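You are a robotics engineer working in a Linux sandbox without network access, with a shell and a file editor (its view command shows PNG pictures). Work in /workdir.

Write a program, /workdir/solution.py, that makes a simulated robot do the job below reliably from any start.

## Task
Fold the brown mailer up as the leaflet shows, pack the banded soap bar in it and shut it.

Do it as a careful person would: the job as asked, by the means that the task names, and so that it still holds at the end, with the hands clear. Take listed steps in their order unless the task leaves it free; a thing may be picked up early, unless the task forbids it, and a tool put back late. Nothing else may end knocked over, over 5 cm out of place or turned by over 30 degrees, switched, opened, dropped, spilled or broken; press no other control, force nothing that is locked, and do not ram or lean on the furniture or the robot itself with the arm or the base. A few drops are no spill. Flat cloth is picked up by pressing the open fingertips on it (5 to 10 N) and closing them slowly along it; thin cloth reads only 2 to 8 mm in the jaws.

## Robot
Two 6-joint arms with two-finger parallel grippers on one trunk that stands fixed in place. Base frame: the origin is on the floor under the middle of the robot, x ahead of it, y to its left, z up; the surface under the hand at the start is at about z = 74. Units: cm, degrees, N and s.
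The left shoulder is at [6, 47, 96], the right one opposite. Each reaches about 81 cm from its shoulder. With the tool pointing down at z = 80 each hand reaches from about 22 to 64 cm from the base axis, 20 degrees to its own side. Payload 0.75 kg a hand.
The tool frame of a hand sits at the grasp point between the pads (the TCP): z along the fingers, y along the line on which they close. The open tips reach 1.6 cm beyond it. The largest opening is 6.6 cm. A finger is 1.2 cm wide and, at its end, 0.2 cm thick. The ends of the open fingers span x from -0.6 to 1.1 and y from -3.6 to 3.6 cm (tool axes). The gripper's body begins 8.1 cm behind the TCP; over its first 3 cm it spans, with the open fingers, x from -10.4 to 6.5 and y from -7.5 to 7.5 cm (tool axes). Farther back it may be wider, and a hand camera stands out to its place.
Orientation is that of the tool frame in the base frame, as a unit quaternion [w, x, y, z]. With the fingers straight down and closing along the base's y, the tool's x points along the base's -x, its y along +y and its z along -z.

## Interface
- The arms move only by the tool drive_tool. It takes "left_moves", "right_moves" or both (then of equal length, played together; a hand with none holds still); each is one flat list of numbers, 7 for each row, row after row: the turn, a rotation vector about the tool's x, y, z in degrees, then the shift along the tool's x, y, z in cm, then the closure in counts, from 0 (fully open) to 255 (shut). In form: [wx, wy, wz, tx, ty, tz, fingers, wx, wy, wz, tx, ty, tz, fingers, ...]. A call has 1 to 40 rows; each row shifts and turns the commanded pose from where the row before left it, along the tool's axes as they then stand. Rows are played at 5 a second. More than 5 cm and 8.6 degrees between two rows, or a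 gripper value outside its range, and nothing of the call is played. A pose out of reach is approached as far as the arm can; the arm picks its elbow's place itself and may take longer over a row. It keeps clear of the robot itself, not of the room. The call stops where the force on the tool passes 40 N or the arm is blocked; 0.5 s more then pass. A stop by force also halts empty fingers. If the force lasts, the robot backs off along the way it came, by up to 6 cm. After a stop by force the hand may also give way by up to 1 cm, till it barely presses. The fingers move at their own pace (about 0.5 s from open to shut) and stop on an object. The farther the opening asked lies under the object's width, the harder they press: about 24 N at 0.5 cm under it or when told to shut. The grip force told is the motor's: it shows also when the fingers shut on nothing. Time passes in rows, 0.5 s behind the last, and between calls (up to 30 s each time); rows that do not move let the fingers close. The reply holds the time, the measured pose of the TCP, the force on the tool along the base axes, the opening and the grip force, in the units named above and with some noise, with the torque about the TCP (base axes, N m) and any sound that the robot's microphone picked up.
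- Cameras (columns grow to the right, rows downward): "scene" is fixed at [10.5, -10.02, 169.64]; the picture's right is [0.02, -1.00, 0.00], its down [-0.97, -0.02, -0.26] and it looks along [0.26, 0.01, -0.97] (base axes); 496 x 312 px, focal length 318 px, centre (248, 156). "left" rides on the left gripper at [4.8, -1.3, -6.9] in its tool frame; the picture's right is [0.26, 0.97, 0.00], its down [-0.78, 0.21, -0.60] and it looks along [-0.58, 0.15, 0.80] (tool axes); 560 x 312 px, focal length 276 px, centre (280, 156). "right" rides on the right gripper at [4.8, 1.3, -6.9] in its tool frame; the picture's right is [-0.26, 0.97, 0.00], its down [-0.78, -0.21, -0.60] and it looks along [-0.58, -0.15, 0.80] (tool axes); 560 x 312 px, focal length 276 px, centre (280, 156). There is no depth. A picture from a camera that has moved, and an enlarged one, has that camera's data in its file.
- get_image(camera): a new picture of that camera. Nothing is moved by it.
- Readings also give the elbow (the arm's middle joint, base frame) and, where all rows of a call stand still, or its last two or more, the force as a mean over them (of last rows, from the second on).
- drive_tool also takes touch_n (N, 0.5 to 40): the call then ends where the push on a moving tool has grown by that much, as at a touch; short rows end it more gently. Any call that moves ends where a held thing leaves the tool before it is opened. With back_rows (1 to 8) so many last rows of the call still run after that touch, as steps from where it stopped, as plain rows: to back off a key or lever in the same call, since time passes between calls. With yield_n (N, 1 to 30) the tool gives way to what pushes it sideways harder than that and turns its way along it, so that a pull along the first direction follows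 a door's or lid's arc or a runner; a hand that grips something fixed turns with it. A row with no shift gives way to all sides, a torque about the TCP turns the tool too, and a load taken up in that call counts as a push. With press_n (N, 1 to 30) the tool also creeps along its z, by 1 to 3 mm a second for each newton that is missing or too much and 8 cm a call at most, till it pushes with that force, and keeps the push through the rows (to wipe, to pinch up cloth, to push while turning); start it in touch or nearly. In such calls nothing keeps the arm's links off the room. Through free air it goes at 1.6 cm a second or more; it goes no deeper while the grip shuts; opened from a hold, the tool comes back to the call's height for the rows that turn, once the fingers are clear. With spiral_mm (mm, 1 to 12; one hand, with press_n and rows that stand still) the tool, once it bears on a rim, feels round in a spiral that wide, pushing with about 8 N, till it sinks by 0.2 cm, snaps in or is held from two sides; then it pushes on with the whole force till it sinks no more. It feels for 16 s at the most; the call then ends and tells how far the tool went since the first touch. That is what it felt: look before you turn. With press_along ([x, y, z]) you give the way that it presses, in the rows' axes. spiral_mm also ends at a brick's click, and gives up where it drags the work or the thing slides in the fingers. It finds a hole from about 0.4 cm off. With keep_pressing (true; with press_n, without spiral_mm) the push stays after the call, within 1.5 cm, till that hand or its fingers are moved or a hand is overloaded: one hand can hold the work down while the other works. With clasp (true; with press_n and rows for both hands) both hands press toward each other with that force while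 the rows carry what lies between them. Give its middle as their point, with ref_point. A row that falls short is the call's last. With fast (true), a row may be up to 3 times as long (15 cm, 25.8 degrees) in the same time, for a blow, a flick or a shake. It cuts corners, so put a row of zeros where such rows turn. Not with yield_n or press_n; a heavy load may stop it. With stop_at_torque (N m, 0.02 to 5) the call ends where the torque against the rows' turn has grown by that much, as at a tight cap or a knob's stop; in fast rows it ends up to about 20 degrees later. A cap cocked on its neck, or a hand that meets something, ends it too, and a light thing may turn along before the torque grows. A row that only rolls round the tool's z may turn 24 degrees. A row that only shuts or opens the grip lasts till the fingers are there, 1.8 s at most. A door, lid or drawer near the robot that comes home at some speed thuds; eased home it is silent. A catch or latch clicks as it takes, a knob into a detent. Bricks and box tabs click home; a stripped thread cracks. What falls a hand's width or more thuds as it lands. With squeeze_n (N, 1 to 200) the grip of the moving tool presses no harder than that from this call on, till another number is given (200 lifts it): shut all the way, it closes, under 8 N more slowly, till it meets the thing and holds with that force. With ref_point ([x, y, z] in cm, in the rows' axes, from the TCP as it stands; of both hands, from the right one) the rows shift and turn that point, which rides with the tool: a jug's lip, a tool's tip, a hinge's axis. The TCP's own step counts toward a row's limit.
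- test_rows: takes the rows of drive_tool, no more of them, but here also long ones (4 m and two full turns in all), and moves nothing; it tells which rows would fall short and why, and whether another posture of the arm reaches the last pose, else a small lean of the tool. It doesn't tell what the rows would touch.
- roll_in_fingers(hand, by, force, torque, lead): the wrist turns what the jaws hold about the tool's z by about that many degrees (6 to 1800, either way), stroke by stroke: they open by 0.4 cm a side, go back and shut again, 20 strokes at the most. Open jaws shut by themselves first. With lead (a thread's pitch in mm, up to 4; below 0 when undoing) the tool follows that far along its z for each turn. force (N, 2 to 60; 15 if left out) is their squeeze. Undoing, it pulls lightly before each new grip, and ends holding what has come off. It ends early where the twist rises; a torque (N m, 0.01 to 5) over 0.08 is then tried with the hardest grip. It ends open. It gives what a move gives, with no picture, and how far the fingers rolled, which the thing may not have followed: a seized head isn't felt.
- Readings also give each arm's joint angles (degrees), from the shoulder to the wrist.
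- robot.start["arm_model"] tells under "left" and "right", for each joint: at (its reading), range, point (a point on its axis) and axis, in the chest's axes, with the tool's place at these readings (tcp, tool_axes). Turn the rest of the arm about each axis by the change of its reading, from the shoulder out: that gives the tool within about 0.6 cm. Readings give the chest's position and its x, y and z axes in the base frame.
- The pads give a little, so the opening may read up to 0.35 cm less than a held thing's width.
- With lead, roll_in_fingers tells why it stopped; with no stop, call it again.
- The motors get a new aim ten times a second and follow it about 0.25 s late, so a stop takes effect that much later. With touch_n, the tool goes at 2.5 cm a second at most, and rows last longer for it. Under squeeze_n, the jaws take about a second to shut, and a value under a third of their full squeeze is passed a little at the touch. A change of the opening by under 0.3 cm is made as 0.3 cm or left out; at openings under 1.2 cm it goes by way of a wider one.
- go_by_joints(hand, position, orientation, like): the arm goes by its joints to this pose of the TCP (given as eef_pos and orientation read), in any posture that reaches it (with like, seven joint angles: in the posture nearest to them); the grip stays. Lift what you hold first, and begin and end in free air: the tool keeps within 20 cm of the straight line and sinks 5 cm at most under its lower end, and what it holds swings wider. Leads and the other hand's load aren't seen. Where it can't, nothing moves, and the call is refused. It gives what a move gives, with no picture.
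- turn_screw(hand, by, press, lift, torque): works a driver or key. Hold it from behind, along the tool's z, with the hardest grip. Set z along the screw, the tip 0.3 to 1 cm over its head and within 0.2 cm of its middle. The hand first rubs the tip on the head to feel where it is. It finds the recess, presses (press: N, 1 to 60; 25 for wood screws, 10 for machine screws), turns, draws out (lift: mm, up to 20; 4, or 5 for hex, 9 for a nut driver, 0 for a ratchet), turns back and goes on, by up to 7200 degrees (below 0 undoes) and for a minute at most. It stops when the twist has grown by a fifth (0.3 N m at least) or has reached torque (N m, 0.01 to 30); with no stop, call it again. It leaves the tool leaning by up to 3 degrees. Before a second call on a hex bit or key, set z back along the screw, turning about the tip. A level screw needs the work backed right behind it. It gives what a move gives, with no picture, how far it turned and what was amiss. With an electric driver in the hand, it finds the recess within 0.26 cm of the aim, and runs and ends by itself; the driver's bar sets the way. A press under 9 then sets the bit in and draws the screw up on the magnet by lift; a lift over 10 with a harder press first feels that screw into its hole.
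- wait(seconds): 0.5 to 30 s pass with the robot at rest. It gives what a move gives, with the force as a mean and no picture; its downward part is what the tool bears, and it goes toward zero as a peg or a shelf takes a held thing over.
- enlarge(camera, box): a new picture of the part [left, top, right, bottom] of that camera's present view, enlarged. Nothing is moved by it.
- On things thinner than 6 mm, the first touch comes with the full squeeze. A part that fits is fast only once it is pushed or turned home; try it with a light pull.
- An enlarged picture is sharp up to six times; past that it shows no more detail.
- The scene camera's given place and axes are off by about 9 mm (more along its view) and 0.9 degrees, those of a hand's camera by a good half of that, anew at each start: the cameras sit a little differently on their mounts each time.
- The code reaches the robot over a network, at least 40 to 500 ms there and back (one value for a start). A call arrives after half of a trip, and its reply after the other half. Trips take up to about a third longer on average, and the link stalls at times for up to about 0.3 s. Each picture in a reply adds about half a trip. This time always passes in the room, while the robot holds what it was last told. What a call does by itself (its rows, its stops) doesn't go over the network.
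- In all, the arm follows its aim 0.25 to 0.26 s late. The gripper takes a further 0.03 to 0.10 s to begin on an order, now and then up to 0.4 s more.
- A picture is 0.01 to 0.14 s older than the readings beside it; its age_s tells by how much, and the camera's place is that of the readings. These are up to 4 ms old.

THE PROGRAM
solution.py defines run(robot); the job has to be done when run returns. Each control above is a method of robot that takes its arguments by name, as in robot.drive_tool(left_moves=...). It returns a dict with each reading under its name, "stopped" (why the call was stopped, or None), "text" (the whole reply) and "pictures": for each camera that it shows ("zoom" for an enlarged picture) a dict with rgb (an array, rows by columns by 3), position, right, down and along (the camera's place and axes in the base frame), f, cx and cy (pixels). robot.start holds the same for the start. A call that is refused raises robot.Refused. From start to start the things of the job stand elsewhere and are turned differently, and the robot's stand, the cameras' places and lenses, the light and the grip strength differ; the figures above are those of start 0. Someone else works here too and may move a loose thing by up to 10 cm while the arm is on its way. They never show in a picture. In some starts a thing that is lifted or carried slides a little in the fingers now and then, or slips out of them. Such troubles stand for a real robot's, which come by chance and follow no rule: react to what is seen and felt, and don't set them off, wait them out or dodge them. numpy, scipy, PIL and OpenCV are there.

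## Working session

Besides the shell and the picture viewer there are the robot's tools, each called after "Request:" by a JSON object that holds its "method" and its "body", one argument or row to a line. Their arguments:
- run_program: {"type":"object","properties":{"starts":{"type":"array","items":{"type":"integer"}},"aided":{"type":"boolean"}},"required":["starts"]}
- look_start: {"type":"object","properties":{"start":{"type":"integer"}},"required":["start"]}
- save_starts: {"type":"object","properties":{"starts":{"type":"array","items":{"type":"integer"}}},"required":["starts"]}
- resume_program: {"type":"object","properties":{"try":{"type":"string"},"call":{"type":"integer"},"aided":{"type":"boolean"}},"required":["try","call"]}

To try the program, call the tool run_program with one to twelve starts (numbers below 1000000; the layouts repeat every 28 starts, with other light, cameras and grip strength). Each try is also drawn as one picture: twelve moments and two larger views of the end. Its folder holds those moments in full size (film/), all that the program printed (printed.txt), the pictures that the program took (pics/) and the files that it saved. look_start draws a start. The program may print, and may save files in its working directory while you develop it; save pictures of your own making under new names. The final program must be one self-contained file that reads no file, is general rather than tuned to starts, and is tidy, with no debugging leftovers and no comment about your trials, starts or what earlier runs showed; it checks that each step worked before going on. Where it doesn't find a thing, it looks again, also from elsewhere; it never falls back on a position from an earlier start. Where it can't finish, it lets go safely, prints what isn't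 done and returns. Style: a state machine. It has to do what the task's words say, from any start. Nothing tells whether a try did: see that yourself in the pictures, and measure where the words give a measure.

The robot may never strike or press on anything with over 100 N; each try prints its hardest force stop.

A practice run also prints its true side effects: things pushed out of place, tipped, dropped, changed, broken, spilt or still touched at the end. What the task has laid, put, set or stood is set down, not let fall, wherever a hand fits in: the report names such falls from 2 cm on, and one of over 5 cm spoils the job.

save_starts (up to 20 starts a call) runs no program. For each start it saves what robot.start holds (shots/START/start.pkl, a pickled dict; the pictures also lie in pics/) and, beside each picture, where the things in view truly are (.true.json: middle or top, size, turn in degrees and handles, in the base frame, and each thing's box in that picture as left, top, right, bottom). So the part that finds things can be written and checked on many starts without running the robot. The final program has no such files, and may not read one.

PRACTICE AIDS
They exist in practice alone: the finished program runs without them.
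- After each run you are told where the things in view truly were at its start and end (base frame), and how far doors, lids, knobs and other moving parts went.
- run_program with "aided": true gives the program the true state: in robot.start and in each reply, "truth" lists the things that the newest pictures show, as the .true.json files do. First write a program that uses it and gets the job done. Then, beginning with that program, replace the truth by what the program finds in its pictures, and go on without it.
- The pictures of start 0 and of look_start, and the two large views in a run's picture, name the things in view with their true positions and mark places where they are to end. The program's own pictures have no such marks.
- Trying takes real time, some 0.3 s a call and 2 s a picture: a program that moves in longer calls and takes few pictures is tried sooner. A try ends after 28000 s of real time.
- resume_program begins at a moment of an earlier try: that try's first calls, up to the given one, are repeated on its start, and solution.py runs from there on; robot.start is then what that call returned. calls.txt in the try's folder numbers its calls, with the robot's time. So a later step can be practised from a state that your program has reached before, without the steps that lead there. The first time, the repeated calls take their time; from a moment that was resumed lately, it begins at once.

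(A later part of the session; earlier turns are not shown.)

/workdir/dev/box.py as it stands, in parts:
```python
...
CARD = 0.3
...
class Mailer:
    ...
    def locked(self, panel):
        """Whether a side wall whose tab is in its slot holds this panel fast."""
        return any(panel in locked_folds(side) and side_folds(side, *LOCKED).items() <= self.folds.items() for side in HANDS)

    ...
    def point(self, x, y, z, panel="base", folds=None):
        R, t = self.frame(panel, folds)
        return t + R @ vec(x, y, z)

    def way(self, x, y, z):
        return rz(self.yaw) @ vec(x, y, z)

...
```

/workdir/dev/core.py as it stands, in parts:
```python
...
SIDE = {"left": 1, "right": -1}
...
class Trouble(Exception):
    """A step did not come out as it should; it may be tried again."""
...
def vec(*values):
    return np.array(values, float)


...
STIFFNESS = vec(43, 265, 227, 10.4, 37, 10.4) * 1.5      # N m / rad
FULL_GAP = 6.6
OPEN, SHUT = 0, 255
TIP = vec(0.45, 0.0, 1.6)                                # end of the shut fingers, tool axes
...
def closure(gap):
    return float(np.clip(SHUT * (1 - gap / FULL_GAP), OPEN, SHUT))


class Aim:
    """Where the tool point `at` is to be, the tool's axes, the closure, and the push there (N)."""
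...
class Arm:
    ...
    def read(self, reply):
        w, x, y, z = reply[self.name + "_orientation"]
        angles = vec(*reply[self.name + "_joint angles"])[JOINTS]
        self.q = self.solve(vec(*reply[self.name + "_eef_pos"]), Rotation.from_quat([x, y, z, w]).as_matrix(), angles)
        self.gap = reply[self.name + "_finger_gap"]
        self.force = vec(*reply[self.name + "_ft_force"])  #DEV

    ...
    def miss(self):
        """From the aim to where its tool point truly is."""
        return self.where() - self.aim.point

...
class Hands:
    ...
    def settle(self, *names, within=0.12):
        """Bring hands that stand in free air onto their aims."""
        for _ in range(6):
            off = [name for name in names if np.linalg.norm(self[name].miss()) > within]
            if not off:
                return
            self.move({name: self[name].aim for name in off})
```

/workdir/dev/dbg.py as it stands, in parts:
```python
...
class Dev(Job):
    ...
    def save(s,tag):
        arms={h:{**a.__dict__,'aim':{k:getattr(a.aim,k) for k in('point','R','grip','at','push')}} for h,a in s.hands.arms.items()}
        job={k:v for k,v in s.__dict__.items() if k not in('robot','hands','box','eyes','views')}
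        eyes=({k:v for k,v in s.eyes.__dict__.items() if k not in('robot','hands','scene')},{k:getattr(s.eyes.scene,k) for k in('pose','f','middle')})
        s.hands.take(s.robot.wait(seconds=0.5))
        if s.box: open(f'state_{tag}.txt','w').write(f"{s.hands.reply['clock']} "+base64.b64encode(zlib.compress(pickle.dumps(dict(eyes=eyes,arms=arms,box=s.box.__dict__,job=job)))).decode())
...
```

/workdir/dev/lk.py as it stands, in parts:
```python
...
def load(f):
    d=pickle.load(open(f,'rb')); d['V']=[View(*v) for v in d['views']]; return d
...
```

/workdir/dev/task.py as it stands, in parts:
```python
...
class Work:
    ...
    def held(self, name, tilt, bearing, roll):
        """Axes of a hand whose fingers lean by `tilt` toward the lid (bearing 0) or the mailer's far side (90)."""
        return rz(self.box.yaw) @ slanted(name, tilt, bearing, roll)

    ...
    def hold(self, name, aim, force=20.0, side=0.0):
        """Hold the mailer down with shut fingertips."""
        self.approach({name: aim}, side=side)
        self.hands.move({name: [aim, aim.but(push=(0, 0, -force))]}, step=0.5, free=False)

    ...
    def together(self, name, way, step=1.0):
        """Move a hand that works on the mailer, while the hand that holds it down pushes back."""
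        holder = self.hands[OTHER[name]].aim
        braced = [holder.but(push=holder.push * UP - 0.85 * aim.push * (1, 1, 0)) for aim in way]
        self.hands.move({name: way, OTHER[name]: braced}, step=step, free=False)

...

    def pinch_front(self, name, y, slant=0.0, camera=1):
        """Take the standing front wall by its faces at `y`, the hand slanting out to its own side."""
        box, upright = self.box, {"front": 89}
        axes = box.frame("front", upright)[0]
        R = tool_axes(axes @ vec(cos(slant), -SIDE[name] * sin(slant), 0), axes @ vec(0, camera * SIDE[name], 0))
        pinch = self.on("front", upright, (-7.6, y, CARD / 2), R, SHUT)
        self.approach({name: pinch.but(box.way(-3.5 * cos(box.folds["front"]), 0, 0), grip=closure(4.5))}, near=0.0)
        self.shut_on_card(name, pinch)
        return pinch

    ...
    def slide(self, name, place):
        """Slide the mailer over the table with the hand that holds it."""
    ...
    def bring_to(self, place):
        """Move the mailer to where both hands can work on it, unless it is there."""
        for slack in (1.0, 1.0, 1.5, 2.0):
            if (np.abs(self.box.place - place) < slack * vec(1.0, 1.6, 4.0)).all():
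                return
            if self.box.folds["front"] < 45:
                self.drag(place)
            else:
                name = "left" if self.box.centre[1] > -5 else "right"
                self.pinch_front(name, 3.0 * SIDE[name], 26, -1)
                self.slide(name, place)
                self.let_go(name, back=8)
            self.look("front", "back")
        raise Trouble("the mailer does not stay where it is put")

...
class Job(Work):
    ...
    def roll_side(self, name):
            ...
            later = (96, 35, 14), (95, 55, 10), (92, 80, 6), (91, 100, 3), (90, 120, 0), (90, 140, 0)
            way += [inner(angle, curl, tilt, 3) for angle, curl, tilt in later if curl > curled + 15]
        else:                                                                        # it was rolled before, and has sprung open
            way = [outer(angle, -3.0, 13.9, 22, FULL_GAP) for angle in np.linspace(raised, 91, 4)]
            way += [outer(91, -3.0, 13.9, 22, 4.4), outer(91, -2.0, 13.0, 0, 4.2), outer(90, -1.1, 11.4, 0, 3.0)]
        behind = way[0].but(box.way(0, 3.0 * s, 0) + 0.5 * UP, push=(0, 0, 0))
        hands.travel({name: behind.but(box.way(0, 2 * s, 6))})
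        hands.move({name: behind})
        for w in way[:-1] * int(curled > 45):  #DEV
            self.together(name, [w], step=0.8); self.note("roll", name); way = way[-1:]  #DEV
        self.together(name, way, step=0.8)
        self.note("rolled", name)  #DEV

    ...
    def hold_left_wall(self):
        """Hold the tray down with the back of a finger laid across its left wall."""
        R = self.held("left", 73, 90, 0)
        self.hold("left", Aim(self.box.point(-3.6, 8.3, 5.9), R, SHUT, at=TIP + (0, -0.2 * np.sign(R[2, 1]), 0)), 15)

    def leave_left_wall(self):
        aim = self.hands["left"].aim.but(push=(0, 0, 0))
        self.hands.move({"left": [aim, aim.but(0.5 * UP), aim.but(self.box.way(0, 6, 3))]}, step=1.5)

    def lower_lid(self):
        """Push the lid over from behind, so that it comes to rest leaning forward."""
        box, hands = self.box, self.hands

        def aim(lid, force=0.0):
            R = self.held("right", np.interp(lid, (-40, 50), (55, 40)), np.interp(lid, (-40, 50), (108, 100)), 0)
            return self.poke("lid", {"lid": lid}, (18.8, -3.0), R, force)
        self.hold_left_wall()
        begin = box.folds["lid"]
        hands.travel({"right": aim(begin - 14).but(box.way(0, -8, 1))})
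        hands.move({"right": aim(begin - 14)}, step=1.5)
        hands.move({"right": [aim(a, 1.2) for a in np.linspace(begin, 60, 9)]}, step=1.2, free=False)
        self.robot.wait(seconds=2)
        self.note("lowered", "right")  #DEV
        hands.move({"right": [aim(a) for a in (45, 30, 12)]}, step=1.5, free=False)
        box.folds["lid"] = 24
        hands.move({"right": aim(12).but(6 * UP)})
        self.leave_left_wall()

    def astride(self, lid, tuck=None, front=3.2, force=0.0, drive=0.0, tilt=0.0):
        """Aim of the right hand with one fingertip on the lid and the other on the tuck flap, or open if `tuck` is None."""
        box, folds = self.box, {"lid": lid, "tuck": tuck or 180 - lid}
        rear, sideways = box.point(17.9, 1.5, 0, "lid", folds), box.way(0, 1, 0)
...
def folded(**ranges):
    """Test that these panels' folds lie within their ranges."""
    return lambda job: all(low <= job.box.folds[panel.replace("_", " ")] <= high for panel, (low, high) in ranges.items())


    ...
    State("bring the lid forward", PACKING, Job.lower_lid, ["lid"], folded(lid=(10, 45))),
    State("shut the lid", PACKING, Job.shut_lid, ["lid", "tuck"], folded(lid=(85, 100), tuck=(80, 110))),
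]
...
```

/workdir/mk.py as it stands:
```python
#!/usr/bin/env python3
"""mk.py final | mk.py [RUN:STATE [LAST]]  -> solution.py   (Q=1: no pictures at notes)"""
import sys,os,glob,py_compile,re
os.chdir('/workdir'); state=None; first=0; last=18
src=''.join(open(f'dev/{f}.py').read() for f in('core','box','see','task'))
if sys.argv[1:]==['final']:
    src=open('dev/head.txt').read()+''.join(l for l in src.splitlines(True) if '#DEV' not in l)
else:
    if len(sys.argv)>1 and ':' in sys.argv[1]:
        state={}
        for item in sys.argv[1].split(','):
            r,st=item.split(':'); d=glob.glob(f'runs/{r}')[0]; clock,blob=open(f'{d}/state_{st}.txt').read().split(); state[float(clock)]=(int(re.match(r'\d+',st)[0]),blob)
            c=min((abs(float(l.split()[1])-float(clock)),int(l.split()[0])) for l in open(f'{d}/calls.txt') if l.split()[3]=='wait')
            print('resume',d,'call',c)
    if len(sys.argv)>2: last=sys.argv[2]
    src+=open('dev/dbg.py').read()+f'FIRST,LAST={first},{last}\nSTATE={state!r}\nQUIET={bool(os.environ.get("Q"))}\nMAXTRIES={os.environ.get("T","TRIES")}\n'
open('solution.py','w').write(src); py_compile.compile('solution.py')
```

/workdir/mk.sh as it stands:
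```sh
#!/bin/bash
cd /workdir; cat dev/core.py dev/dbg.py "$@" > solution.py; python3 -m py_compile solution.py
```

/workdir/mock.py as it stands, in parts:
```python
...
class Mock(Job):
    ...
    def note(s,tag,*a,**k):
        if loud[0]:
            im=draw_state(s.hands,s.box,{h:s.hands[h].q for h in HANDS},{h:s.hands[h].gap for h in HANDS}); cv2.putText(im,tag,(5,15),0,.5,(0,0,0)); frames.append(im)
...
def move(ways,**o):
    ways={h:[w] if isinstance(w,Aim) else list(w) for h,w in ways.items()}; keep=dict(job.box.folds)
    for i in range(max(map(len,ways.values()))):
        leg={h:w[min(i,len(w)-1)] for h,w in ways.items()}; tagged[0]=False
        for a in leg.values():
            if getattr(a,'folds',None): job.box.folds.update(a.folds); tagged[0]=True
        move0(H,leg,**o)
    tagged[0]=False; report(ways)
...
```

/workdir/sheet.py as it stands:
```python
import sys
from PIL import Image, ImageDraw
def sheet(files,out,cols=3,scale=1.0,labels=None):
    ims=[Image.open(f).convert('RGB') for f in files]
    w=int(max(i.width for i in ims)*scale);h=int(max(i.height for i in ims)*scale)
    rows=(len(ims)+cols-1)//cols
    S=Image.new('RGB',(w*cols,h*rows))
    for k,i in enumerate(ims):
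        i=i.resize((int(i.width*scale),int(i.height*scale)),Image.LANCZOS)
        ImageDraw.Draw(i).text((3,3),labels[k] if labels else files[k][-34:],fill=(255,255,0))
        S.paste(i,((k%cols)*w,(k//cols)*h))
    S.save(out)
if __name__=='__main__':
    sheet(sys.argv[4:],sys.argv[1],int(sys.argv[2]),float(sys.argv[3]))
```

```bash
cd /workdir && cat dev/see.py
```

```text
# ---------------------------------------------------------------- seeing

EDGE = 23.5     # about this far to the left the work top meets a wooden table


def camera_pose(picture):
    """Place and axes (right, down, along) of a camera as its picture gives them."""
    axes = np.column_stack([picture[key] for key in ("right", "down", "along")])
    return vec(*picture["position"]), Rotation.from_matrix(axes).as_matrix()


def nudged(pose, change):
    """A pose shifted along (cm) and turned about (degrees) its own axes."""
    p, R = pose
    return p + R @ change[:3], R @ turn(change[3:])


def chained(first, second):
    return first[0] + first[1] @ second[0], first[1] @ second[1]


def between(first, second):
    """The second pose in the frame of the first."""
    return first[1].T @ (second[0] - first[0]), first[1].T @ second[1]


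class View:
    """A picture, the pose that it was taken from, and what its colours say. Brown left of `edge` is no card."""

    def __init__(self, picture, pose, edge=EDGE):
        self.pose, self.f, self.middle = pose, picture["f"], vec(picture["cx"], picture["cy"])
        rgb = cv2.GaussianBlur(picture["rgb"].astype(np.float32), (0, 0), 0.8)
        unclipped = rgb[rgb.max(2) < 250]
        white = np.median(unclipped[unclipped[:, 2] >= np.percentile(unclipped[:, 2], 85)], axis=0)
        red, green, blue = np.moveaxis(rgb / white + 0.02, 2, 0)
        warmth, tint, light = np.log(red / blue), np.log(green / np.sqrt(red * blue)), (red + green + blue) / 3
        self.brown = red - blue
        self.card = ((warmth > 0.25) & (np.abs(tint) < 0.2)).astype(np.float32)
        self.bare = ((self.card == 0) & (light > 0.4)).astype(np.float32)
        self.green = (np.log(green / red) > 0.14) & (tint > 0.07) & (light > 0.2)
        rows, columns = np.indices(light.shape) + 0.5
        x, y, _ = np.moveaxis(self.ground(np.dstack([columns, rows])), 2, 0)
        self.evidence = (self.card * ((x > 12) & (x < 64) & (y > -36) & (y < edge)) - self.bare).astype(np.float32)

    def project(self, points, pose=None):
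        p, R = pose or self.pose
        q = (points - p) @ R
        return self.middle + self.f * q[..., :2] / np.maximum(q[..., 2:], 1.0)

    def ground(self, pixels, height=TABLE):
        """Where the rays through these pixels meet a level plane."""
        p, R = self.pose
        rays = (pixels - self.middle) / self.f @ R[:, :2].T + R[:, 2]
        return p + rays * (height - p[2]) / np.minimum(rays[..., 2:], -1e-3)

    @staticmethod
    def sample(image, pixels):
        return ndimage.map_coordinates(image, [pixels[..., 1] - 0.5, pixels[..., 0] - 0.5], order=1)

    def mask(self, box):
        """The pixels that the mailer covers."""
        mask = np.zeros(self.card.shape, np.uint8)
        for corners in box.faces():
            cv2.fillPoly(mask, [np.clip((self.project(corners) - 0.5) * 16, -1e5, 1e5).astype(np.int32)], 1, shift=4)
        return mask

    def contour(self, box):
        """Points on the mailer's outline in this view: their panels, spots, pixels and outward normals."""
        low, high, ahead, out = (self.project(box.points(RIM_PANEL, RIM_SPOT + step))
                                 for step in (0, CARD * UP, 0.1 * cross(UP, RIM_OUT), 0.1 * RIM_OUT))
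        normals = (ahead - low)[:, ::-1] * (1, -1)
        normals *= (np.sign((normals * (out - low)).sum(1)) / (np.linalg.norm(normals, axis=1) + 1e-9))[:, None]
        upper = (((high - low) * normals).sum(1) > 0)[:, None]
        pixels, mask = np.where(upper, high, low), self.mask(box).astype(np.float32)
        keep = ((pixels > 4) & (pixels < vec(*mask.shape[::-1]) - 4)).all(1) & (np.linalg.norm(ahead - low, axis=1) > 0.1)
        for step in (2.0, 4.0):
            keep &= self.sample(mask, pixels + step * normals) < 0.3
        return RIM_PANEL[keep], (RIM_SPOT + upper * CARD * UP)[keep], pixels[keep], normals[keep]

    def edges(self, pixels, normals, reach):
        """How far along each normal, within `reach` pixels, card gives way to bare ground (nan: nowhere)."""
        steps = np.arange(-2 * int(reach) - 6, 2 * int(reach) + 7) / 2
        line = pixels[:, None] + normals[:, None] * steps[:, None]
        brown, card, bare = (self.sample(image, line) for image in (self.brown, self.card, self.bare))
        fall = np.maximum(brown[:, 4:-8] - brown[:, 8:-4], 0)
        steps = steps[6:-6]
        merit = fall * card[:, :-12] * bare[:, 12:] * (1 - 0.4 * np.abs(steps) / reach)
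        best = merit.argmax(1)
        weights = np.maximum(fall - 0.5 * fall[np.arange(len(best)), best, None], 0) * (np.abs(steps - steps[best, None]) < 1.2)
        return np.where(merit.max(1) > 0.03, weights @ steps / (weights.sum(1) + 1e-9), np.nan)

    def scale(self, box):
        """Pixels to the cm at the mailer."""
        return self.f / np.linalg.norm(box.centre - self.pose[0])


def search(box, views, reach, swing, step=1.0):
    """The mailer moved, by up to `reach` cm and `swing` degrees, to where its outline suits the views best."""
    offsets = np.arange(-reach, reach + 1e-6, step)
    shifts = np.array([(x, y, 0) for x in offsets for y in offsets])
    yaws = np.arange(-swing, swing + 1e-6, 4 * step)
    scores = np.zeros((len(yaws), len(shifts)))
    for view in views:
        panels, spots, pixels, normals = (column[::3] for column in view.contour(box))
        points = box.points(panels, spots)
        depths = (points - view.pose[0]) @ view.pose[1][:, 2]
        outward = normals @ view.pose[1][:, :2].T * (depths / view.f * view.scale(box) * 0.7 * step)[:, None]
        for i, yaw in enumerate(yaws):
            for sign in (1, -1):
                moved = (points - sign * outward - box.centre) @ rz(yaw).T + box.centre
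                scores[i] += sign * view.sample(view.evidence, view.project(moved + shifts[:, None])).sum(1)
    i, k = np.unravel_index(scores.argmax(), scores.shape)
    return Mailer(*(box.place + (*shifts[k, :2], yaws[i])), box.folds)


def align(views, build, leeway, reaches=(1.2, 0.9, 0.6, 0.4, 0.3, 0.3)):
    """Fit the mailer's outline to the views.

    `build` makes a mailer and the views' poses from numbers that stray from zero by about `leeway`.
    Gives the best numbers, and how many points of the outline were met of how many that were in sight."""
    leeway, x = np.asarray(leeway, float), np.zeros(len(leeway))
    for reach in reaches:
        box, poses = build(x)
        matches, seen = [], 0
        for view, pose in zip(views, poses):
            view.pose = pose
            panels, spots, pixels, normals = view.contour(box)
            offsets = view.edges(pixels, normals, max(reach * view.scale(box), 2))
            found = np.isfinite(offsets)
            seen += (found | (view.sample(np.abs(view.evidence), pixels + 3 * normals) > 0.5)).sum()
            matches.append((panels[found], spots[found], (pixels + normals * offsets[:, None])[found], normals[found] / view.scale(box)))

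        def misses(numbers):
            trial, trial_poses = build(numbers)
            return np.concatenate([((view.project(trial.points(panels, spots), pose) - pixels) * normals).sum(1)
                                   for view, pose, (panels, spots, pixels, normals) in zip(views, trial_poses, matches)])
        miss = misses(x)
        slopes = np.column_stack([(misses(x + step) - miss) * 100 for step in np.diag(leeway / 100)])
        change = np.zeros(len(x))
        for _ in range(4):
            weights = 1 / ((0.25 * reach + 0.1) ** 2 * (1 + ((miss + slopes @ change) / (0.25 * reach)) ** 2))
            change = -np.linalg.solve(slopes.T * weights @ slopes + np.eye(len(x)), slopes.T * weights @ miss + x / leeway)
        x = x + change * leeway
    for view, pose in zip(views, build(x)[1]):
        view.pose = pose
    return x, int((np.abs(miss + slopes @ change) < 0.15).sum()), int(seen)


def locate_camera(view, box):
    """Correct a view's pose by the flat blank; tells whether the blank was seen well enough for that."""
    seeming = search(box, [view], 6, 12)
    back = rz(box.yaw - seeming.yaw)
    guess = box.centre + back @ (view.pose[0] - seeming.centre), back @ view.pose[1]
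    _, met, seen = align([view], lambda x: (box, [nudged(guess, x)]), [1.5] * 3 + [3] * 3, (1.5, 1.2, 0.9, 0.6, 0.4, 0.3, 0.2, 0.2))
    return met > max(50, 0.7 * seen)


def follow(box, views, panels=()):
    """The mailer's place and the folds of these panels as the views have them, and the share of its outline that fits."""
    poses, count = [view.pose for view in views], 3 + len(panels)

    def build(x):
        folds = {**box.folds, **{panel: box.folds[panel] + change for panel, change in zip(panels, x[3:])}}
        return Mailer(*(box.place + x[:3]), folds), [nudged(pose, vec(0, 0, 0, *x[count + 3 * i:][:3])) for i, pose in enumerate(poses)]
    x, met, seen = align(views, build, [2, 2, 5] + [8] * len(panels) + [0.15] * 3 * len(views))
    for view, pose in zip(views, poses):
        view.pose = pose
    return build(x)[0], met / max(seen, 60)


def likeliest(box, views, choices):
    """Of these sets of folds, the one with which the mailer covers the most card and the least bare ground."""
    def merit(folds):
        trial = Mailer(*box.place, {**box.folds, **folds})
        covered = sum(view.evidence[view.mask(trial) > 0].sum() / view.scale(box) ** 2 for view in views)
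        return covered - 0.02 * sum(abs(angle - box.folds[panel]) for panel, angle in folds.items())
    return max(choices, key=merit)


def possible_folds(part):
    """The ways in which a panel, or a whole side wall, may stand."""
    if part in HANDS:
        loose = [(outer, curl / 2, curl / 2) for outer in range(0, 75, 10) for curl in range(0, 130, 30)]
        return [*(side_folds(part, *angles) for angles in loose), locked_folds(part)]
    low, high = {"lid": (-65, 95), "tuck": (0, 130)}.get(part, (-25, 115) if " " in part else (0, 110))
    return [{part: float(angle)} for angle in range(low, high + 1, 5)]


def track(box, views, parts=(), reach=12, swing=24):
    """Find the mailer again, these parts newly folded; gives it and the share of its outline that fits."""
    for step in (1.0, 0.5):
        box = search(box, views, reach, swing, step)
        for part in parts:
            if not box.locked(part):
                box.folds.update(likeliest(box, views, possible_folds(part)))
        free = [panel for panel, angle in box.folds.items() if abs(angle) > 2 and not box.locked(panel)]
        box, fit = follow(box, views, free)
        reach, swing = 1.0, 2.0
    return box, fit


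def table_edge(views):
    """How far to the left the work top reaches before the higher wooden table begins."""
    x, y = np.meshgrid(np.arange(24.0, 56.0), np.arange(12.0, 36.0, 0.25), indexing="ij")
    ends = []
    for view in views:
        pixels = view.project(np.dstack([x, y, np.full(x.shape, TABLE)]))
        bare, wood = (view.sample(image, pixels) > 0.5 for image in (view.bare, view.card))
        last = bare[:, :-16] & bare[:, 2:-14] & wood[:, 12:-4] & wood[:, 16:]
        ends += [y[0, 2:-14][row].max() for row in last if row.any()]
    return np.median(ends) if len(ends) > 8 else EDGE


SOAP = vec(10.5, 5.1, 3.0)
CUBE = np.array([(x, y, z) for x in (-0.5, 0.5) for y in (-0.5, 0.5) for z in (0, 1)])
Soap = namedtuple("Soap", "centre yaw size miss")


def find_soap(views):
    """Fit the soap bar, lying on any of its faces, to the green in the views; None if there is none."""
    blobs = []
    for view in views:
        count, labels, stats, _ = cv2.connectedComponentsWithStats(cv2.morphologyEx(view.green.astype(np.uint8), cv2.MORPH_OPEN, np.ones((2, 2))))
        rows, columns = np.nonzero((labels > 0) & (stats[labels, cv2.CC_STAT_AREA] > 12))
        pixels = np.column_stack([columns, rows]) + 0.5
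        spots = view.ground(pixels, TABLE + 2.5)
        near = (np.abs(spots[:, :2] - (38, -12)) < (26, 36)).all(1)
        if near.sum() > 40:
            near &= np.linalg.norm(spots - np.median(spots[near], axis=0), axis=1) < 11
            blobs.append((view, pixels[near], spots[near]))
    if not blobs:
        return None
    ways = np.array([(cos(a), sin(a)) for a in range(0, 360, 15)]).T
    spots = max((spots for *_, spots in blobs), key=len)
    (x, y), (first, second), heading = cv2.minAreaRect(spots[:, :2].astype(np.float32))

    def misses(place, size):
        corners = CUBE * size @ rz(place[2]).T + (*place[:2], TABLE)
        beyond = [((view.project(corners) @ ways).max(0) - (pixels @ ways).max(0) - 1) * np.linalg.norm(corners[0] - view.pose[0]) / view.f
                  for view, pixels, _ in blobs]
        return np.concatenate(beyond) - 0.2
    fits = [(least_squares(misses, (x, y, heading + 90 * (second > first)), args=(size,), loss="soft_l1", f_scale=0.15), size)
            for size in (SOAP, SOAP[[0, 2, 1]], SOAP[[1, 2, 0]])]
    fit, size = min(fits, key=lambda pair: pair[0].cost * pair[1][2])
    return Soap(vec(*fit.x[:2], TABLE), (fit.x[2] + 90) % 180 - 90, size, np.median(np.abs(fit.fun)))


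def soap_in_place(soap, view):
    """Whether the green that a close view shows lies where the soap bar was found."""
    corners = CUBE * (soap.size + (2.0, 1.0, 0.2)) @ rz(soap.yaw).T + soap.centre
    outline = cv2.fillConvexPoly(np.zeros(view.green.shape, np.uint8), cv2.convexHull(view.project(corners).astype(np.int32)), 1)
    pixels = np.argwhere(view.green)
    near = pixels[np.linalg.norm(view.ground(pixels[:, ::-1] + 0.5) - soap.centre, axis=1) < 16]
    return outline[tuple(near.T)].sum() > max(1500, 0.97 * len(near))


def soap_inside(box, views):
    """Whether the soap bar is seen lying in the tray."""
    spots = np.concatenate([view.ground(np.argwhere(view.green)[:, ::-1] + 0.5, TABLE + CARD + SOAP[2]) for view in views])
    spots = np.abs((spots - box.centre) @ rz(box.yaw))
    near, within = (spots[:, :2] < (16, 20)).all(1).sum(), (spots[:, :2] < (5.0, 8.0)).all(1).sum()
    return within > max(80, 0.9 * near)


# How the hands are held to look at the mailer: (lean, bearing, roll)
WATCH, LOW = (10, 70, 70), (36, 88, 88)
STANCES = ((15, 55, 0), (25, 55, -60), (50, 90, -150), (50, 120, -30), (35, 90, 0), (50, 120, 0), (35, 90, 30),
           (25, 90, 150), (35, 20, -150), (35, 0, 150), (25, 0, 120))
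# How far an arm may be off its readings: joints (degrees), base (cm), camera mount (cm, degrees)
ARM_LEEWAY = vec(0.7, 0.4, 0.6, 2.5, 2.5, 1.5, 0.8, 0.3, 0.15, 0.5, 0.5, 0.5, 0.6, 0.6, 0.6)


class Eyes:
    """The three cameras, and where they truly are."""

    def __init__(self, robot, hands):
        self.robot, self.hands = robot, hands
        pictures = robot.start["pictures"]
        self.given = {name: between(hands[name].pose(), camera_pose(pictures[name])) for name in HANDS}
        self.mounts = dict(self.given)
        self.scene, self.edge = View(pictures["scene"], camera_pose(pictures["scene"])), EDGE

    def hand_view(self, name):
        arm, picture = self.hands[name], self.robot.get_image(camera=name)["pictures"][name]
        arm.q = arm.solve(*chained(camera_pose(picture), between(self.given[name], (np.zeros(3), np.eye(3)))), arm.q)
        return View(picture, chained(arm.pose(), self.mounts[name]), self.edge)

    def scene_view(self, middle, radius):
        """The scene camera's view, enlarged to what lies within `radius` of a point."""
        size = vec(*self.scene.card.shape[::-1])
        half = np.minimum(size / size[1] * radius * self.scene.f / np.linalg.norm(middle - self.scene.pose[0]), size / 2)
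        centre = np.clip(self.scene.project(middle), half, size - half)
        reply = self.robot.enlarge(camera="scene", box=[int(round(v)) for v in (*(centre - half), *(centre + half))])
        return View(reply["pictures"]["zoom"], self.scene.pose, self.edge)

    def views(self, box):
        return [*map(self.hand_view, HANDS), self.scene_view(box.point(3, 0, 4), 24)]

    def stance(self, name, stance, target, distance):
        """Aim of an open hand whose camera has the target a little above its fingertips."""
        R, (offset, axes) = slanted(name, *stance), self.given[name]
        return Aim(target - R @ (distance * axes @ unit((0, -0.2, 1)) + offset), R, OPEN, at=(0, 0, 0))

    def sightings(self, name, box):
        """Joint readings and true camera poses of a hand that looks at the flat blank from all round."""
        found = []
        for stance in STANCES:
            self.hands.travel({name: self.stance(name, stance, np.clip(box.point(3, 0, 0), (30, -9, 0), (42, 4, TABLE)), 24)})
            view = self.hand_view(name)
            if locate_camera(view, box):
                found.append((self.hands[name].q, view.pose))
        return found

    def calibrate(self, box, sightings):
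        """Fit both arms and the blank's place to the sightings; gives the blank and the typical miss (cm)."""
        def unpack(x):
            return Mailer(*(box.place + 3 * x[:3])), dict(zip(HANDS, x[3:].reshape(2, -1) * ARM_LEEWAY))

        def misses(x):
            blank, arms = unpack(x)
            rows = []
            for name, errors in arms.items():
                for q, pose in sightings[name]:
                    p, R = self.hands[name].chain(q + errors[:6])[:2]
                    p, R = chained((p + errors[6:9], R), nudged(self.given[name], errors[9:]))
                    true_p, true_R = chained((blank.centre, rz(blank.yaw)), between((box.centre, rz(box.yaw)), pose))
                    rows.append([*(p - true_p + 18 * (R - true_R)[:, 2]), *(0.3 * rotvec(R @ true_R.T))])
            return np.array(rows)
        x = least_squares(lambda x: np.append(misses(x) / 0.1, x), np.zeros(33), loss="soft_l1", f_scale=2.0).x
        blank, arms = unpack(x)
        for name, errors in arms.items():
            self.hands[name].correct(errors[:6], errors[6:9])
            self.mounts[name] = nudged(self.given[name], errors[9:])
        return blank, np.sqrt(np.mean(misses(x)[:, :3] ** 2))
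```

```bash
cd /workdir && python3 sheet.py /tmp/s.png 2 1.4 runs/085_start3/v_048_trouble.png runs/085_start3/v_051_lowered.png runs/085_start3/v_053_tucked.png runs/085_start3/v_054_74.png; grep -n -E "^ *[0-9]+ +11[2-4]" runs/085_start3/calls.txt | cut -c1-200; grep -h "lowered\|tucked\| 74 " runs/08[0-5]*/out.txt | cut -c1-200
```

```text
66:66 113.0 s drive_tool
564:564 1120.8 s drive_tool
565:565 1121.0 s get_image
566:566 1121.2 s get_image
567:567 1121.5 s enlarge
568:568 1124.3 s wait
569:569 1130.6 s drive_tool
570:570 1132.9 s drive_tool
571:571 1134.1 s drive_tool
572:572 1135.4 s drive_tool
573:573 1136.7 s drive_tool
574:574 1138.0 s drive_tool
575:575 1139.3 s drive_tool
576:576 1140.6 s drive_tool
577:577 1140.8 s enlarge
578:578 1142.6 s drive_tool
579:579 1145.5 s drive_tool
580:580 1147.1 s drive_tool
  .79 lowered r miss [-1.1  0.4 -0.2] F [-4 -2  0] gap 0.0 | [0.1 0.2 1.5]  front=90 Lbe=89 Lfe=89 Li=84 Lo=90 Lt=95 Lw=93 Rw=93
  .80 tucked r miss [ 0.9 -0.4  0.1] F [ 2  2 -2] gap 3.55 | [0.1 0.2 1.5]  back=90 front=90 Lbe=89 Lfe=89 Li=84 Lo=90 Lt=95 Lw=93 lid=-42 Rw=93
  .81 74 r miss [-0.4 -0.2 -0.1] F [-4 -7 -1] gap 6.55 | [0.4 7.1 2.5] TILT 18 back=90 front=90 Lw=93
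  .45 lowered r miss [ 0.5 -0.   0.3] F [4 2 2] gap 0.0 | [-0.2 -0.2 -0.4]  Lbe=89 Lfe=89 Li=85 Lo=90 Lt=94 Lw=93 lid=53 Rw=94 tuck=66
  .47 tucked r miss [-0.   0.1  0.1] F [-2 -2  0] gap 3.46 | [0.1 0.  0.5]  back=90 front=90 Lbe=89 Lfe=89 Li=84 Lo=90 Lt=95 Lw=93 lid=58 Rw=94 tuck=115
  .48 74 r miss [ 0.1 -0.3 -0.3] F [-2 -4  1] gap 6.59 | [0.1 0.  0.5]  front=90 Lbe=90 Lfe=89 Li=85 Lo=90 Lt=95 Lw=93 lid=78 Rw=94 tuck=99
  .51 tucked r miss [ 1.  -0.5  0.1] F [ 0  1 -2] gap 3.49 | [ 0.  -0.   0.2]  back=91 front=89 Lbe=89 Lfe=89 Li=84 Lo=90 Lt=95 Lw=93 lid=91 Rw=94 tuck=88
  .52 74 r miss [-0.4 -0.2 -0.3] F [ 0 -2  0] gap 6.59 | [ 0.  -0.   0.2]  front=89 Lbe=89 Lfe=89 Li=85 Lo=90 Lt=94 Lw=93 lid=91 Rw=94 tuck=88
  .55 tucked r miss [ 1.1 -0.6 -0. ] F [3 6 0] gap 3.49 | [ 0.1 -0.   0.2]  back=91 front=89 Lbe=90 Lfe=89 Li=84 Lo=90 Lt=95 Lw=93 lid=91 Rw=94 tuck=88
  .56 74 r miss [-0.4 -0.2 -0.3] F [-1 -2  0] gap 6.59 | [ 0.1 -0.   0.2]  front=89 Lbe=89 Lfe=89 Li=85 Lo=90 Lt=94 Lw=93 lid=91 Rw=94 tuck=88
  .59 tucked r miss [ 1.1 -0.8 -0.2] F [ 1 -3 -1] gap 3.49 | [ 0.1 -0.   0.2]  back=91 front=89 Lbe=90 Lfe=90 Li=85 Lo=90 Lt=94 Lw=93 lid=91 Rw=94 tuck=88
  .60 74 r miss [-0.5 -0.1 -0.4] F [ 0  0 -1] gap 6.59 | [ 0.1 -0.   0.2]  front=89 Lbe=89 Lfe=89 Li=85 Lo=90 Lt=94 Lw=93 lid=91 Rw=94 tuck=88
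  .52 lowered r miss [ 0.3 -0.1 -0. ] F [ 2 -2  1] gap 0.0 | [-0.1 -0.1  0. ]  Lbe=89 Lfe=89 Li=86 Lo=90 Lt=93 Lw=93 lid=55 Rw=94 tuck=65
  .54 tucked r miss [-0.1  0.2  0. ] F [-2  1  1] gap 3.64 | [ 0.  -0.   0.2]  back=90 front=90 Lbe=90 Lfe=90 Li=85 Lo=90 Lt=94 Lw=93 lid=58 Rw=94 tuck=116
  .55 74 r miss [ 0.   0.1 -0.1] F [2 0 1] gap 6.59 | [-0.1  0.1  0.2]  back=91 front=90 Lbe=89 Lfe=89 Li=85 Lo=90 Lt=94 Lw=93 lid=74 Rw=94 tuck=102
  .58 tucked r miss [ 1.  -0.6 -0.3] F [-1 -5 -2] gap 3.46 | [-0.1 -0.   0. ]  back=91 front=89 Lbe=90 Lfe=90 Li=85 Lo=90 Lt=94 Lw=93 lid=91 Rw=94 tuck=88
  .59 74 r miss [-0.5  0.2 -0.3] F [ 1  4 -2] gap 6.59 | [-0.1 -0.   0. ]  back=91 front=89 Lbe=89 Lfe=89 Li=85 Lo=90 Lt=94 lid=91 Rw=94 tuck=88
  .51 lowered r miss [-0.  -0.5 -0.6] F [ 0 -2 -2] gap 0.0 | [-0.1 -0.  -0.6]  Lbe=90 Lfe=90 Li=85 Lo=90 Lt=94 Lw=92 lid=60 Rw=93 tuck=66
  .53 tucked r miss [-0.4  0.1 -0.2] F [-2  2 -1] gap 3.47 | [-0.  -0.1 -0.2]  back=90 front=90 Lbe=90 Lfe=90 Li=86 Lo=90 Lt=93 Lw=92 lid=59 Rw=93 tuck=112
  .54 74 r miss [-0.6  0.1 -0.1] F [0 2 0] gap 6.59 | [-0.2  6.4  0.8] TILT 10 front=90 Lw=92 lid=82 Rw=92 tuck=97
  .52 lowered r miss [ 0.3 -0.3 -0.2] F [ 2 -2 -2] gap 0.0 | [-0.1  0.1 -0.3]  Lw=97 lid=56 Rw=92 tuck=67
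  .54 tucked r miss [-0.1 -0.1 -0.2] F [-3  1 -1] gap 3.7 | [ 0.   0.1 -0. ]  back=90 front=90 Lbe=90 Lfe=90 Li=85 Lo=90 Lt=94 Lw=97 lid=58 Rw=92 tuck=116
  .55 74 r miss [-0.4 -0.8 -1.1] F [3 3 1] gap 6.58 | [-1. -0.  1.]  back=91 front=90 Lfe=89 Li=86 Lo=90 Lt=94 Lw=97 lid=81 Rw=92 tuck=97
```

View /tmp/s.png

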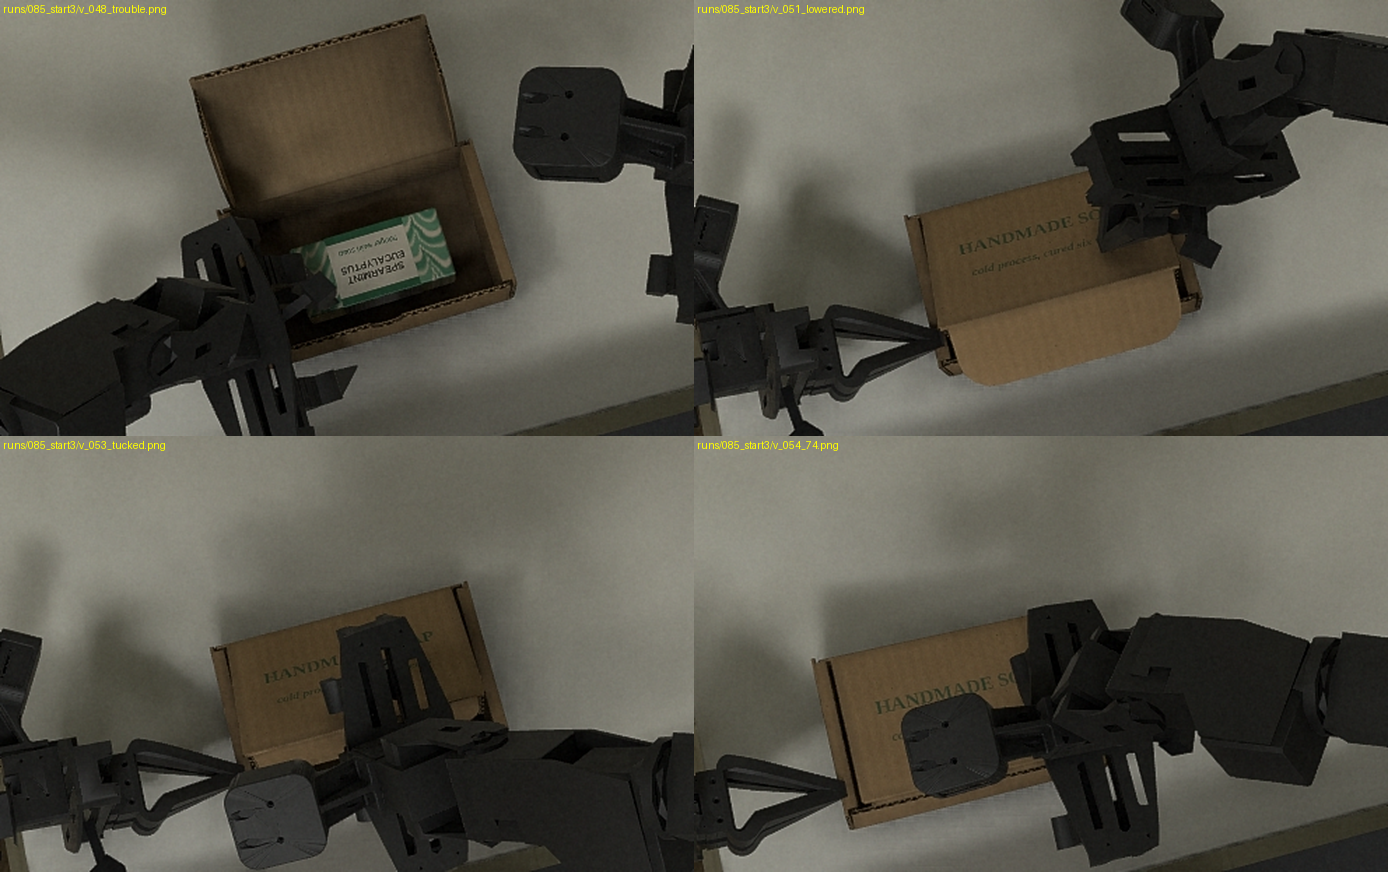

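```bash
cd /workdir && ls runs/085_start3/pics | tail -22 | tr '\n' ' '; python3 - <<'E'
import pickle
from PIL import Image
ims=[]
for n in (56,57):
    d=pickle.load(open(f'runs/085_start3/look_{n:03d}.pkl','rb'))
    for i,v in enumerate(d['views']):
        Image.fromarray(v[0]['rgb']).save(f'/tmp/l{n}_{i}.png')
E
python3 sheet.py /tmp/s.png 3 1.0 /tmp/l56_0.png /tmp/l56_1.png /tmp/l56_2.png /tmp/l57_0.png /tmp/l57_1.png /tmp/l57_2.png
```

```text
708_zoom.json 708_zoom.png 711_zoom.json 711_zoom.png 715_left.json 715_left.png 716_right.json 716_right.png 717_zoom.json 717_zoom.png 719_left.json 719_left.png 720_right.json 720_right.png 721_zoom.json 721_zoom.png 724_left.json 724_left.png 725_right.json 725_right.png 726_zoom.json 726_zoom.png 
```

View /tmp/s.png

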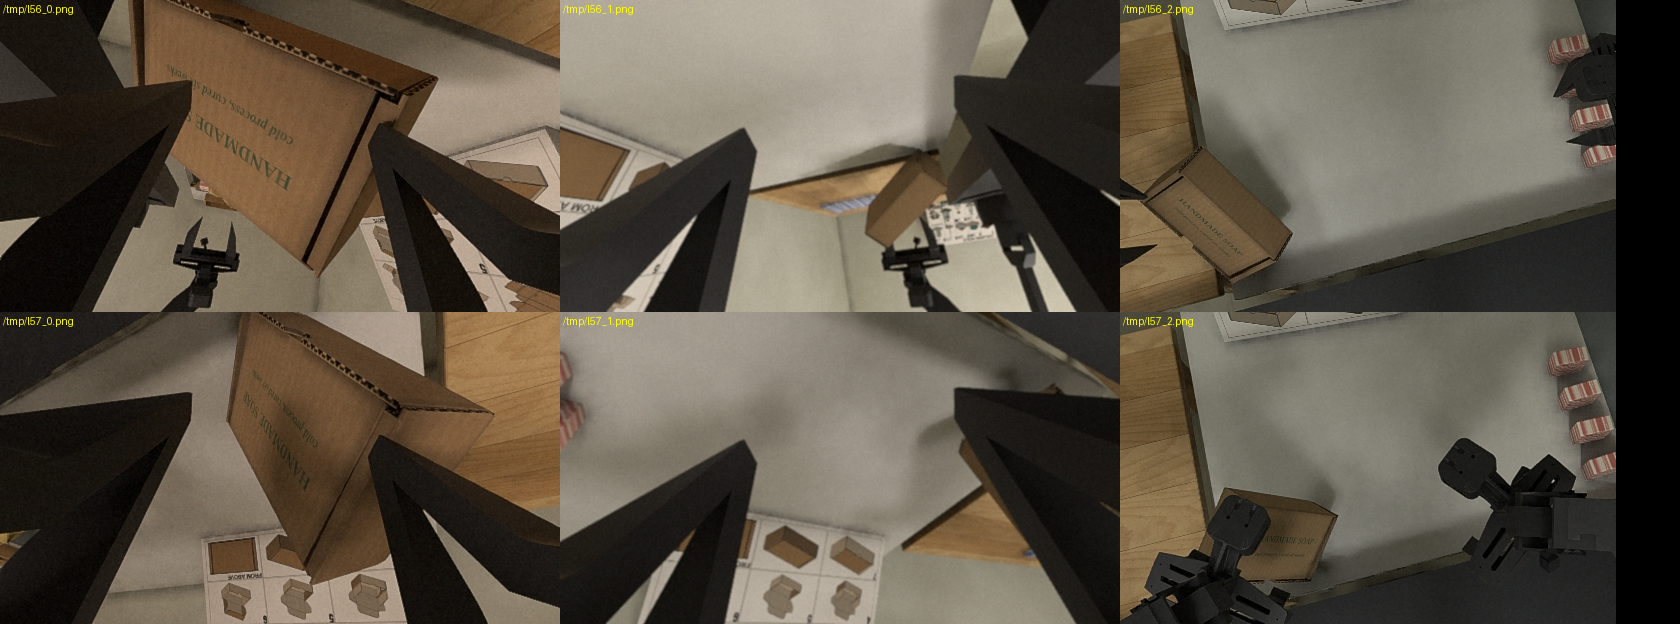

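```bash
cd /workdir && python3 - <<'E'
import re
p='dev/task.py'; s=open(p).read()
def rep(a,b,n=1):
    global s
    assert s.count(a)==n,(a,s.count(a)); s=s.replace(a,b)
rep('''    def pinch_front(self, name, y, slant=0.0, camera=1):
        """Take the standing front wall by its faces at `y`, the hand slanting out to its own side."""''',
'''    def pinch_front(self, name, y, slant=0.0, camera=1, depth=3.0):
        """Take the standing front wall by its faces at `y`, the hand slanting out to its own side."""''')
rep('(-7.6, y, CARD / 2), R, SHUT)','(depth - 10.6, y, CARD / 2), R, SHUT)')
rep('''                self.pinch_front(name, 3.0 * SIDE[name], 26, -1)
                self.slide(name, place)''','''                self.pinch_front(name, 3.0 * SIDE[name], 26, -1, 1.5 if self.box.locked("right outer") else 3.0)    # above the soap
                self.slide(name, place)''')
rep('''        """Hold the tray down with the back of a finger laid across its left wall."""
        R = self.held("left", 73, 90, 0)
        self.hold("left", Aim(self.box.point(-3.6, 8.3, 5.9), R, SHUT, at=TIP + (0, -0.2 * np.sign(R[2, 1]), 0)), 15)
''','''        """Hold the tray down with both fingers laid across its left wall; lightly, or their tips would sink into it."""
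        R = self.held("left", 71, 90, ROLL)
        self.hold("left", Aim(self.box.point(-1.0, 8.45, 5.85), R, closure(5.2), at=TIP - (0.6 * np.sign(R[2, 0]), 0, 0)), 10)
''')
rep('''        self.leave_left_wall()
        self.note("74", "right")  #DEV
        hands.move({"right": [self.astride(80, force=4), self.astride(90, force=5, tilt=-5), self.astride(90, force=16, tilt=-5)]}, step=0.5, free=False)
        self.robot.wait(seconds=3)
''','''        self.note("74", "right", "left")  #DEV
        hands.move({"right": [self.astride(80, force=4), self.astride(90, force=5, tilt=-5), self.astride(90, force=9, tilt=-5)]}, step=0.5, free=False)
        self.leave_left_wall()
        hands.move({"right": self.astride(90, force=16, tilt=-5)}, free=False)
        self.robot.wait(seconds=3)
''')
rep('folded(lid=(85, 100), tuck=(80, 110))','folded(lid=(85, 120))')
rep('self.note("lowered", "right")','self.note("lowered", "right", "left")')
rep('''        for w in way[:-1] * int(curled > 45):  #DEV
            self.together(name, [w], step=0.8); self.note("roll", name); way = way[-1:]  #DEV
''','')
open(p,'w').write(s)
p='dev/core.py'; s=open(p).read()
rep('''        self.force = vec(*reply[self.name + "_ft_force"])  #DEV''','''        self.force = vec(*reply[self.name + "_ft_force"])''')
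rep('''        for _ in range(6):
            off = [name for name in names if np.linalg.norm(self[name].miss()) > within]
            if not off:
                return
''','''        for _ in range(6):
            off = [name for name in names if np.linalg.norm(self[name].miss()) > within]
            if not off:
                return
            if any(np.linalg.norm(self[name].force) > BLOCKED for name in off):
                raise Trouble("something is in the hand's way")
''')
rep('''FULL_GAP = 6.6
''','''BLOCKED = 24.0                                           # more than friction ever shows as a force, N
FULL_GAP = 6.6
''')
open(p,'w').write(s)
E
for r in 90 -90; do sed -i "s/self.held(\"left\", 71, 90, [-A-Z0-9]*)/self.held(\"left\", 71, 90, $r)/" dev/task.py; ./mk.py >/dev/null; echo roll $r; ./mock.py "range(1,19)" 2>&1 | grep -A6 -E "^(== )?1[78]" | cut -c1-200 | tail -16; done
```

```text
roll 90
17 bring the lid forward
  hold:76<hold_left_wall:685 l  l.finger-1/left inner=0.2 l.finger+1/left inner=0.2 l.finger-1/left outer=0.2 l.finger+1/left outer=0.2
  leave_left_wall:689<lower_lid:708 l  l.finger-1/left inner=0.2 l.finger+1/left inner=0.2 l.finger-1/left outer=0.2 l.finger+1/left outer=0.2
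18 shut the lid
  hold:76<hold_left_wall:685 l  l.finger-1/left inner=0.2 l.finger+1/left inner=0.2 l.finger-1/left outer=0.2 l.finger+1/left outer=0.2
  shut_lid:727 r  r.cam/tuck=0.6
  shut_lid:730 r  r.rail/tuck=1.0
  shut_lid:731 r  r.rail/tuck=0.9 r.rail/lid=1.0
  shut_lid:733 r  r.motor/tuck=0.0 r.rail/tuck=0.0 r.rail/lid=0.0 r.cam/tuck=0.9
  leave_left_wall:689<shut_lid:734 l  l.finger-1/left inner=0.2 l.finger+1/left inner=0.2 l.finger-1/left outer=0.2 l.finger+1/left outer=0.2
roll -90
17 bring the lid forward
  approach:57<hold:75 l  l.dummy/table=-0.9 l.dummy/wood=0.0
  hold:76<hold_left_wall:685 l  l.dummy/table=-1.2 l.dummy/wood=0.0 l.finger+1/left outer=0.1 l.finger-1/left outer=0.1 l.finger+1/left inner=0.2 l.finger-1/left inner=0.2
  leave_left_wall:689<lower_lid:708 l  l.dummy/table=-1.2 l.dummy/wood=0.0 l.finger+1/left outer=0.1 l.finger-1/left outer=0.1 l.finger+1/left inner=0.2 l.finger-1/left inner=0.2
18 shut the lid
  approach:57<hold:75 l  l.dummy/table=-0.9 l.dummy/wood=0.0
  hold:76<hold_left_wall:685 l  l.dummy/table=-1.2 l.dummy/wood=0.0 l.finger+1/left outer=0.1 l.finger-1/left outer=0.1 l.finger+1/left inner=0.2 l.finger-1/left inner=0.2
  shut_lid:727 r  r.cam/tuck=0.6
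  shut_lid:730 r  r.rail/tuck=1.0
  shut_lid:731 r  r.rail/tuck=0.9 r.rail/lid=1.0
  shut_lid:733 r  r.motor/tuck=0.0 r.rail/tuck=0.0 r.rail/lid=0.0 r.cam/tuck=0.9
```

```bash
cd /workdir && sed -i 's/self.held("left", 71, 90, -90)/self.held("left", 71, 90, 90)/' dev/task.py && ./mk.py
```

```text
(no output)
```

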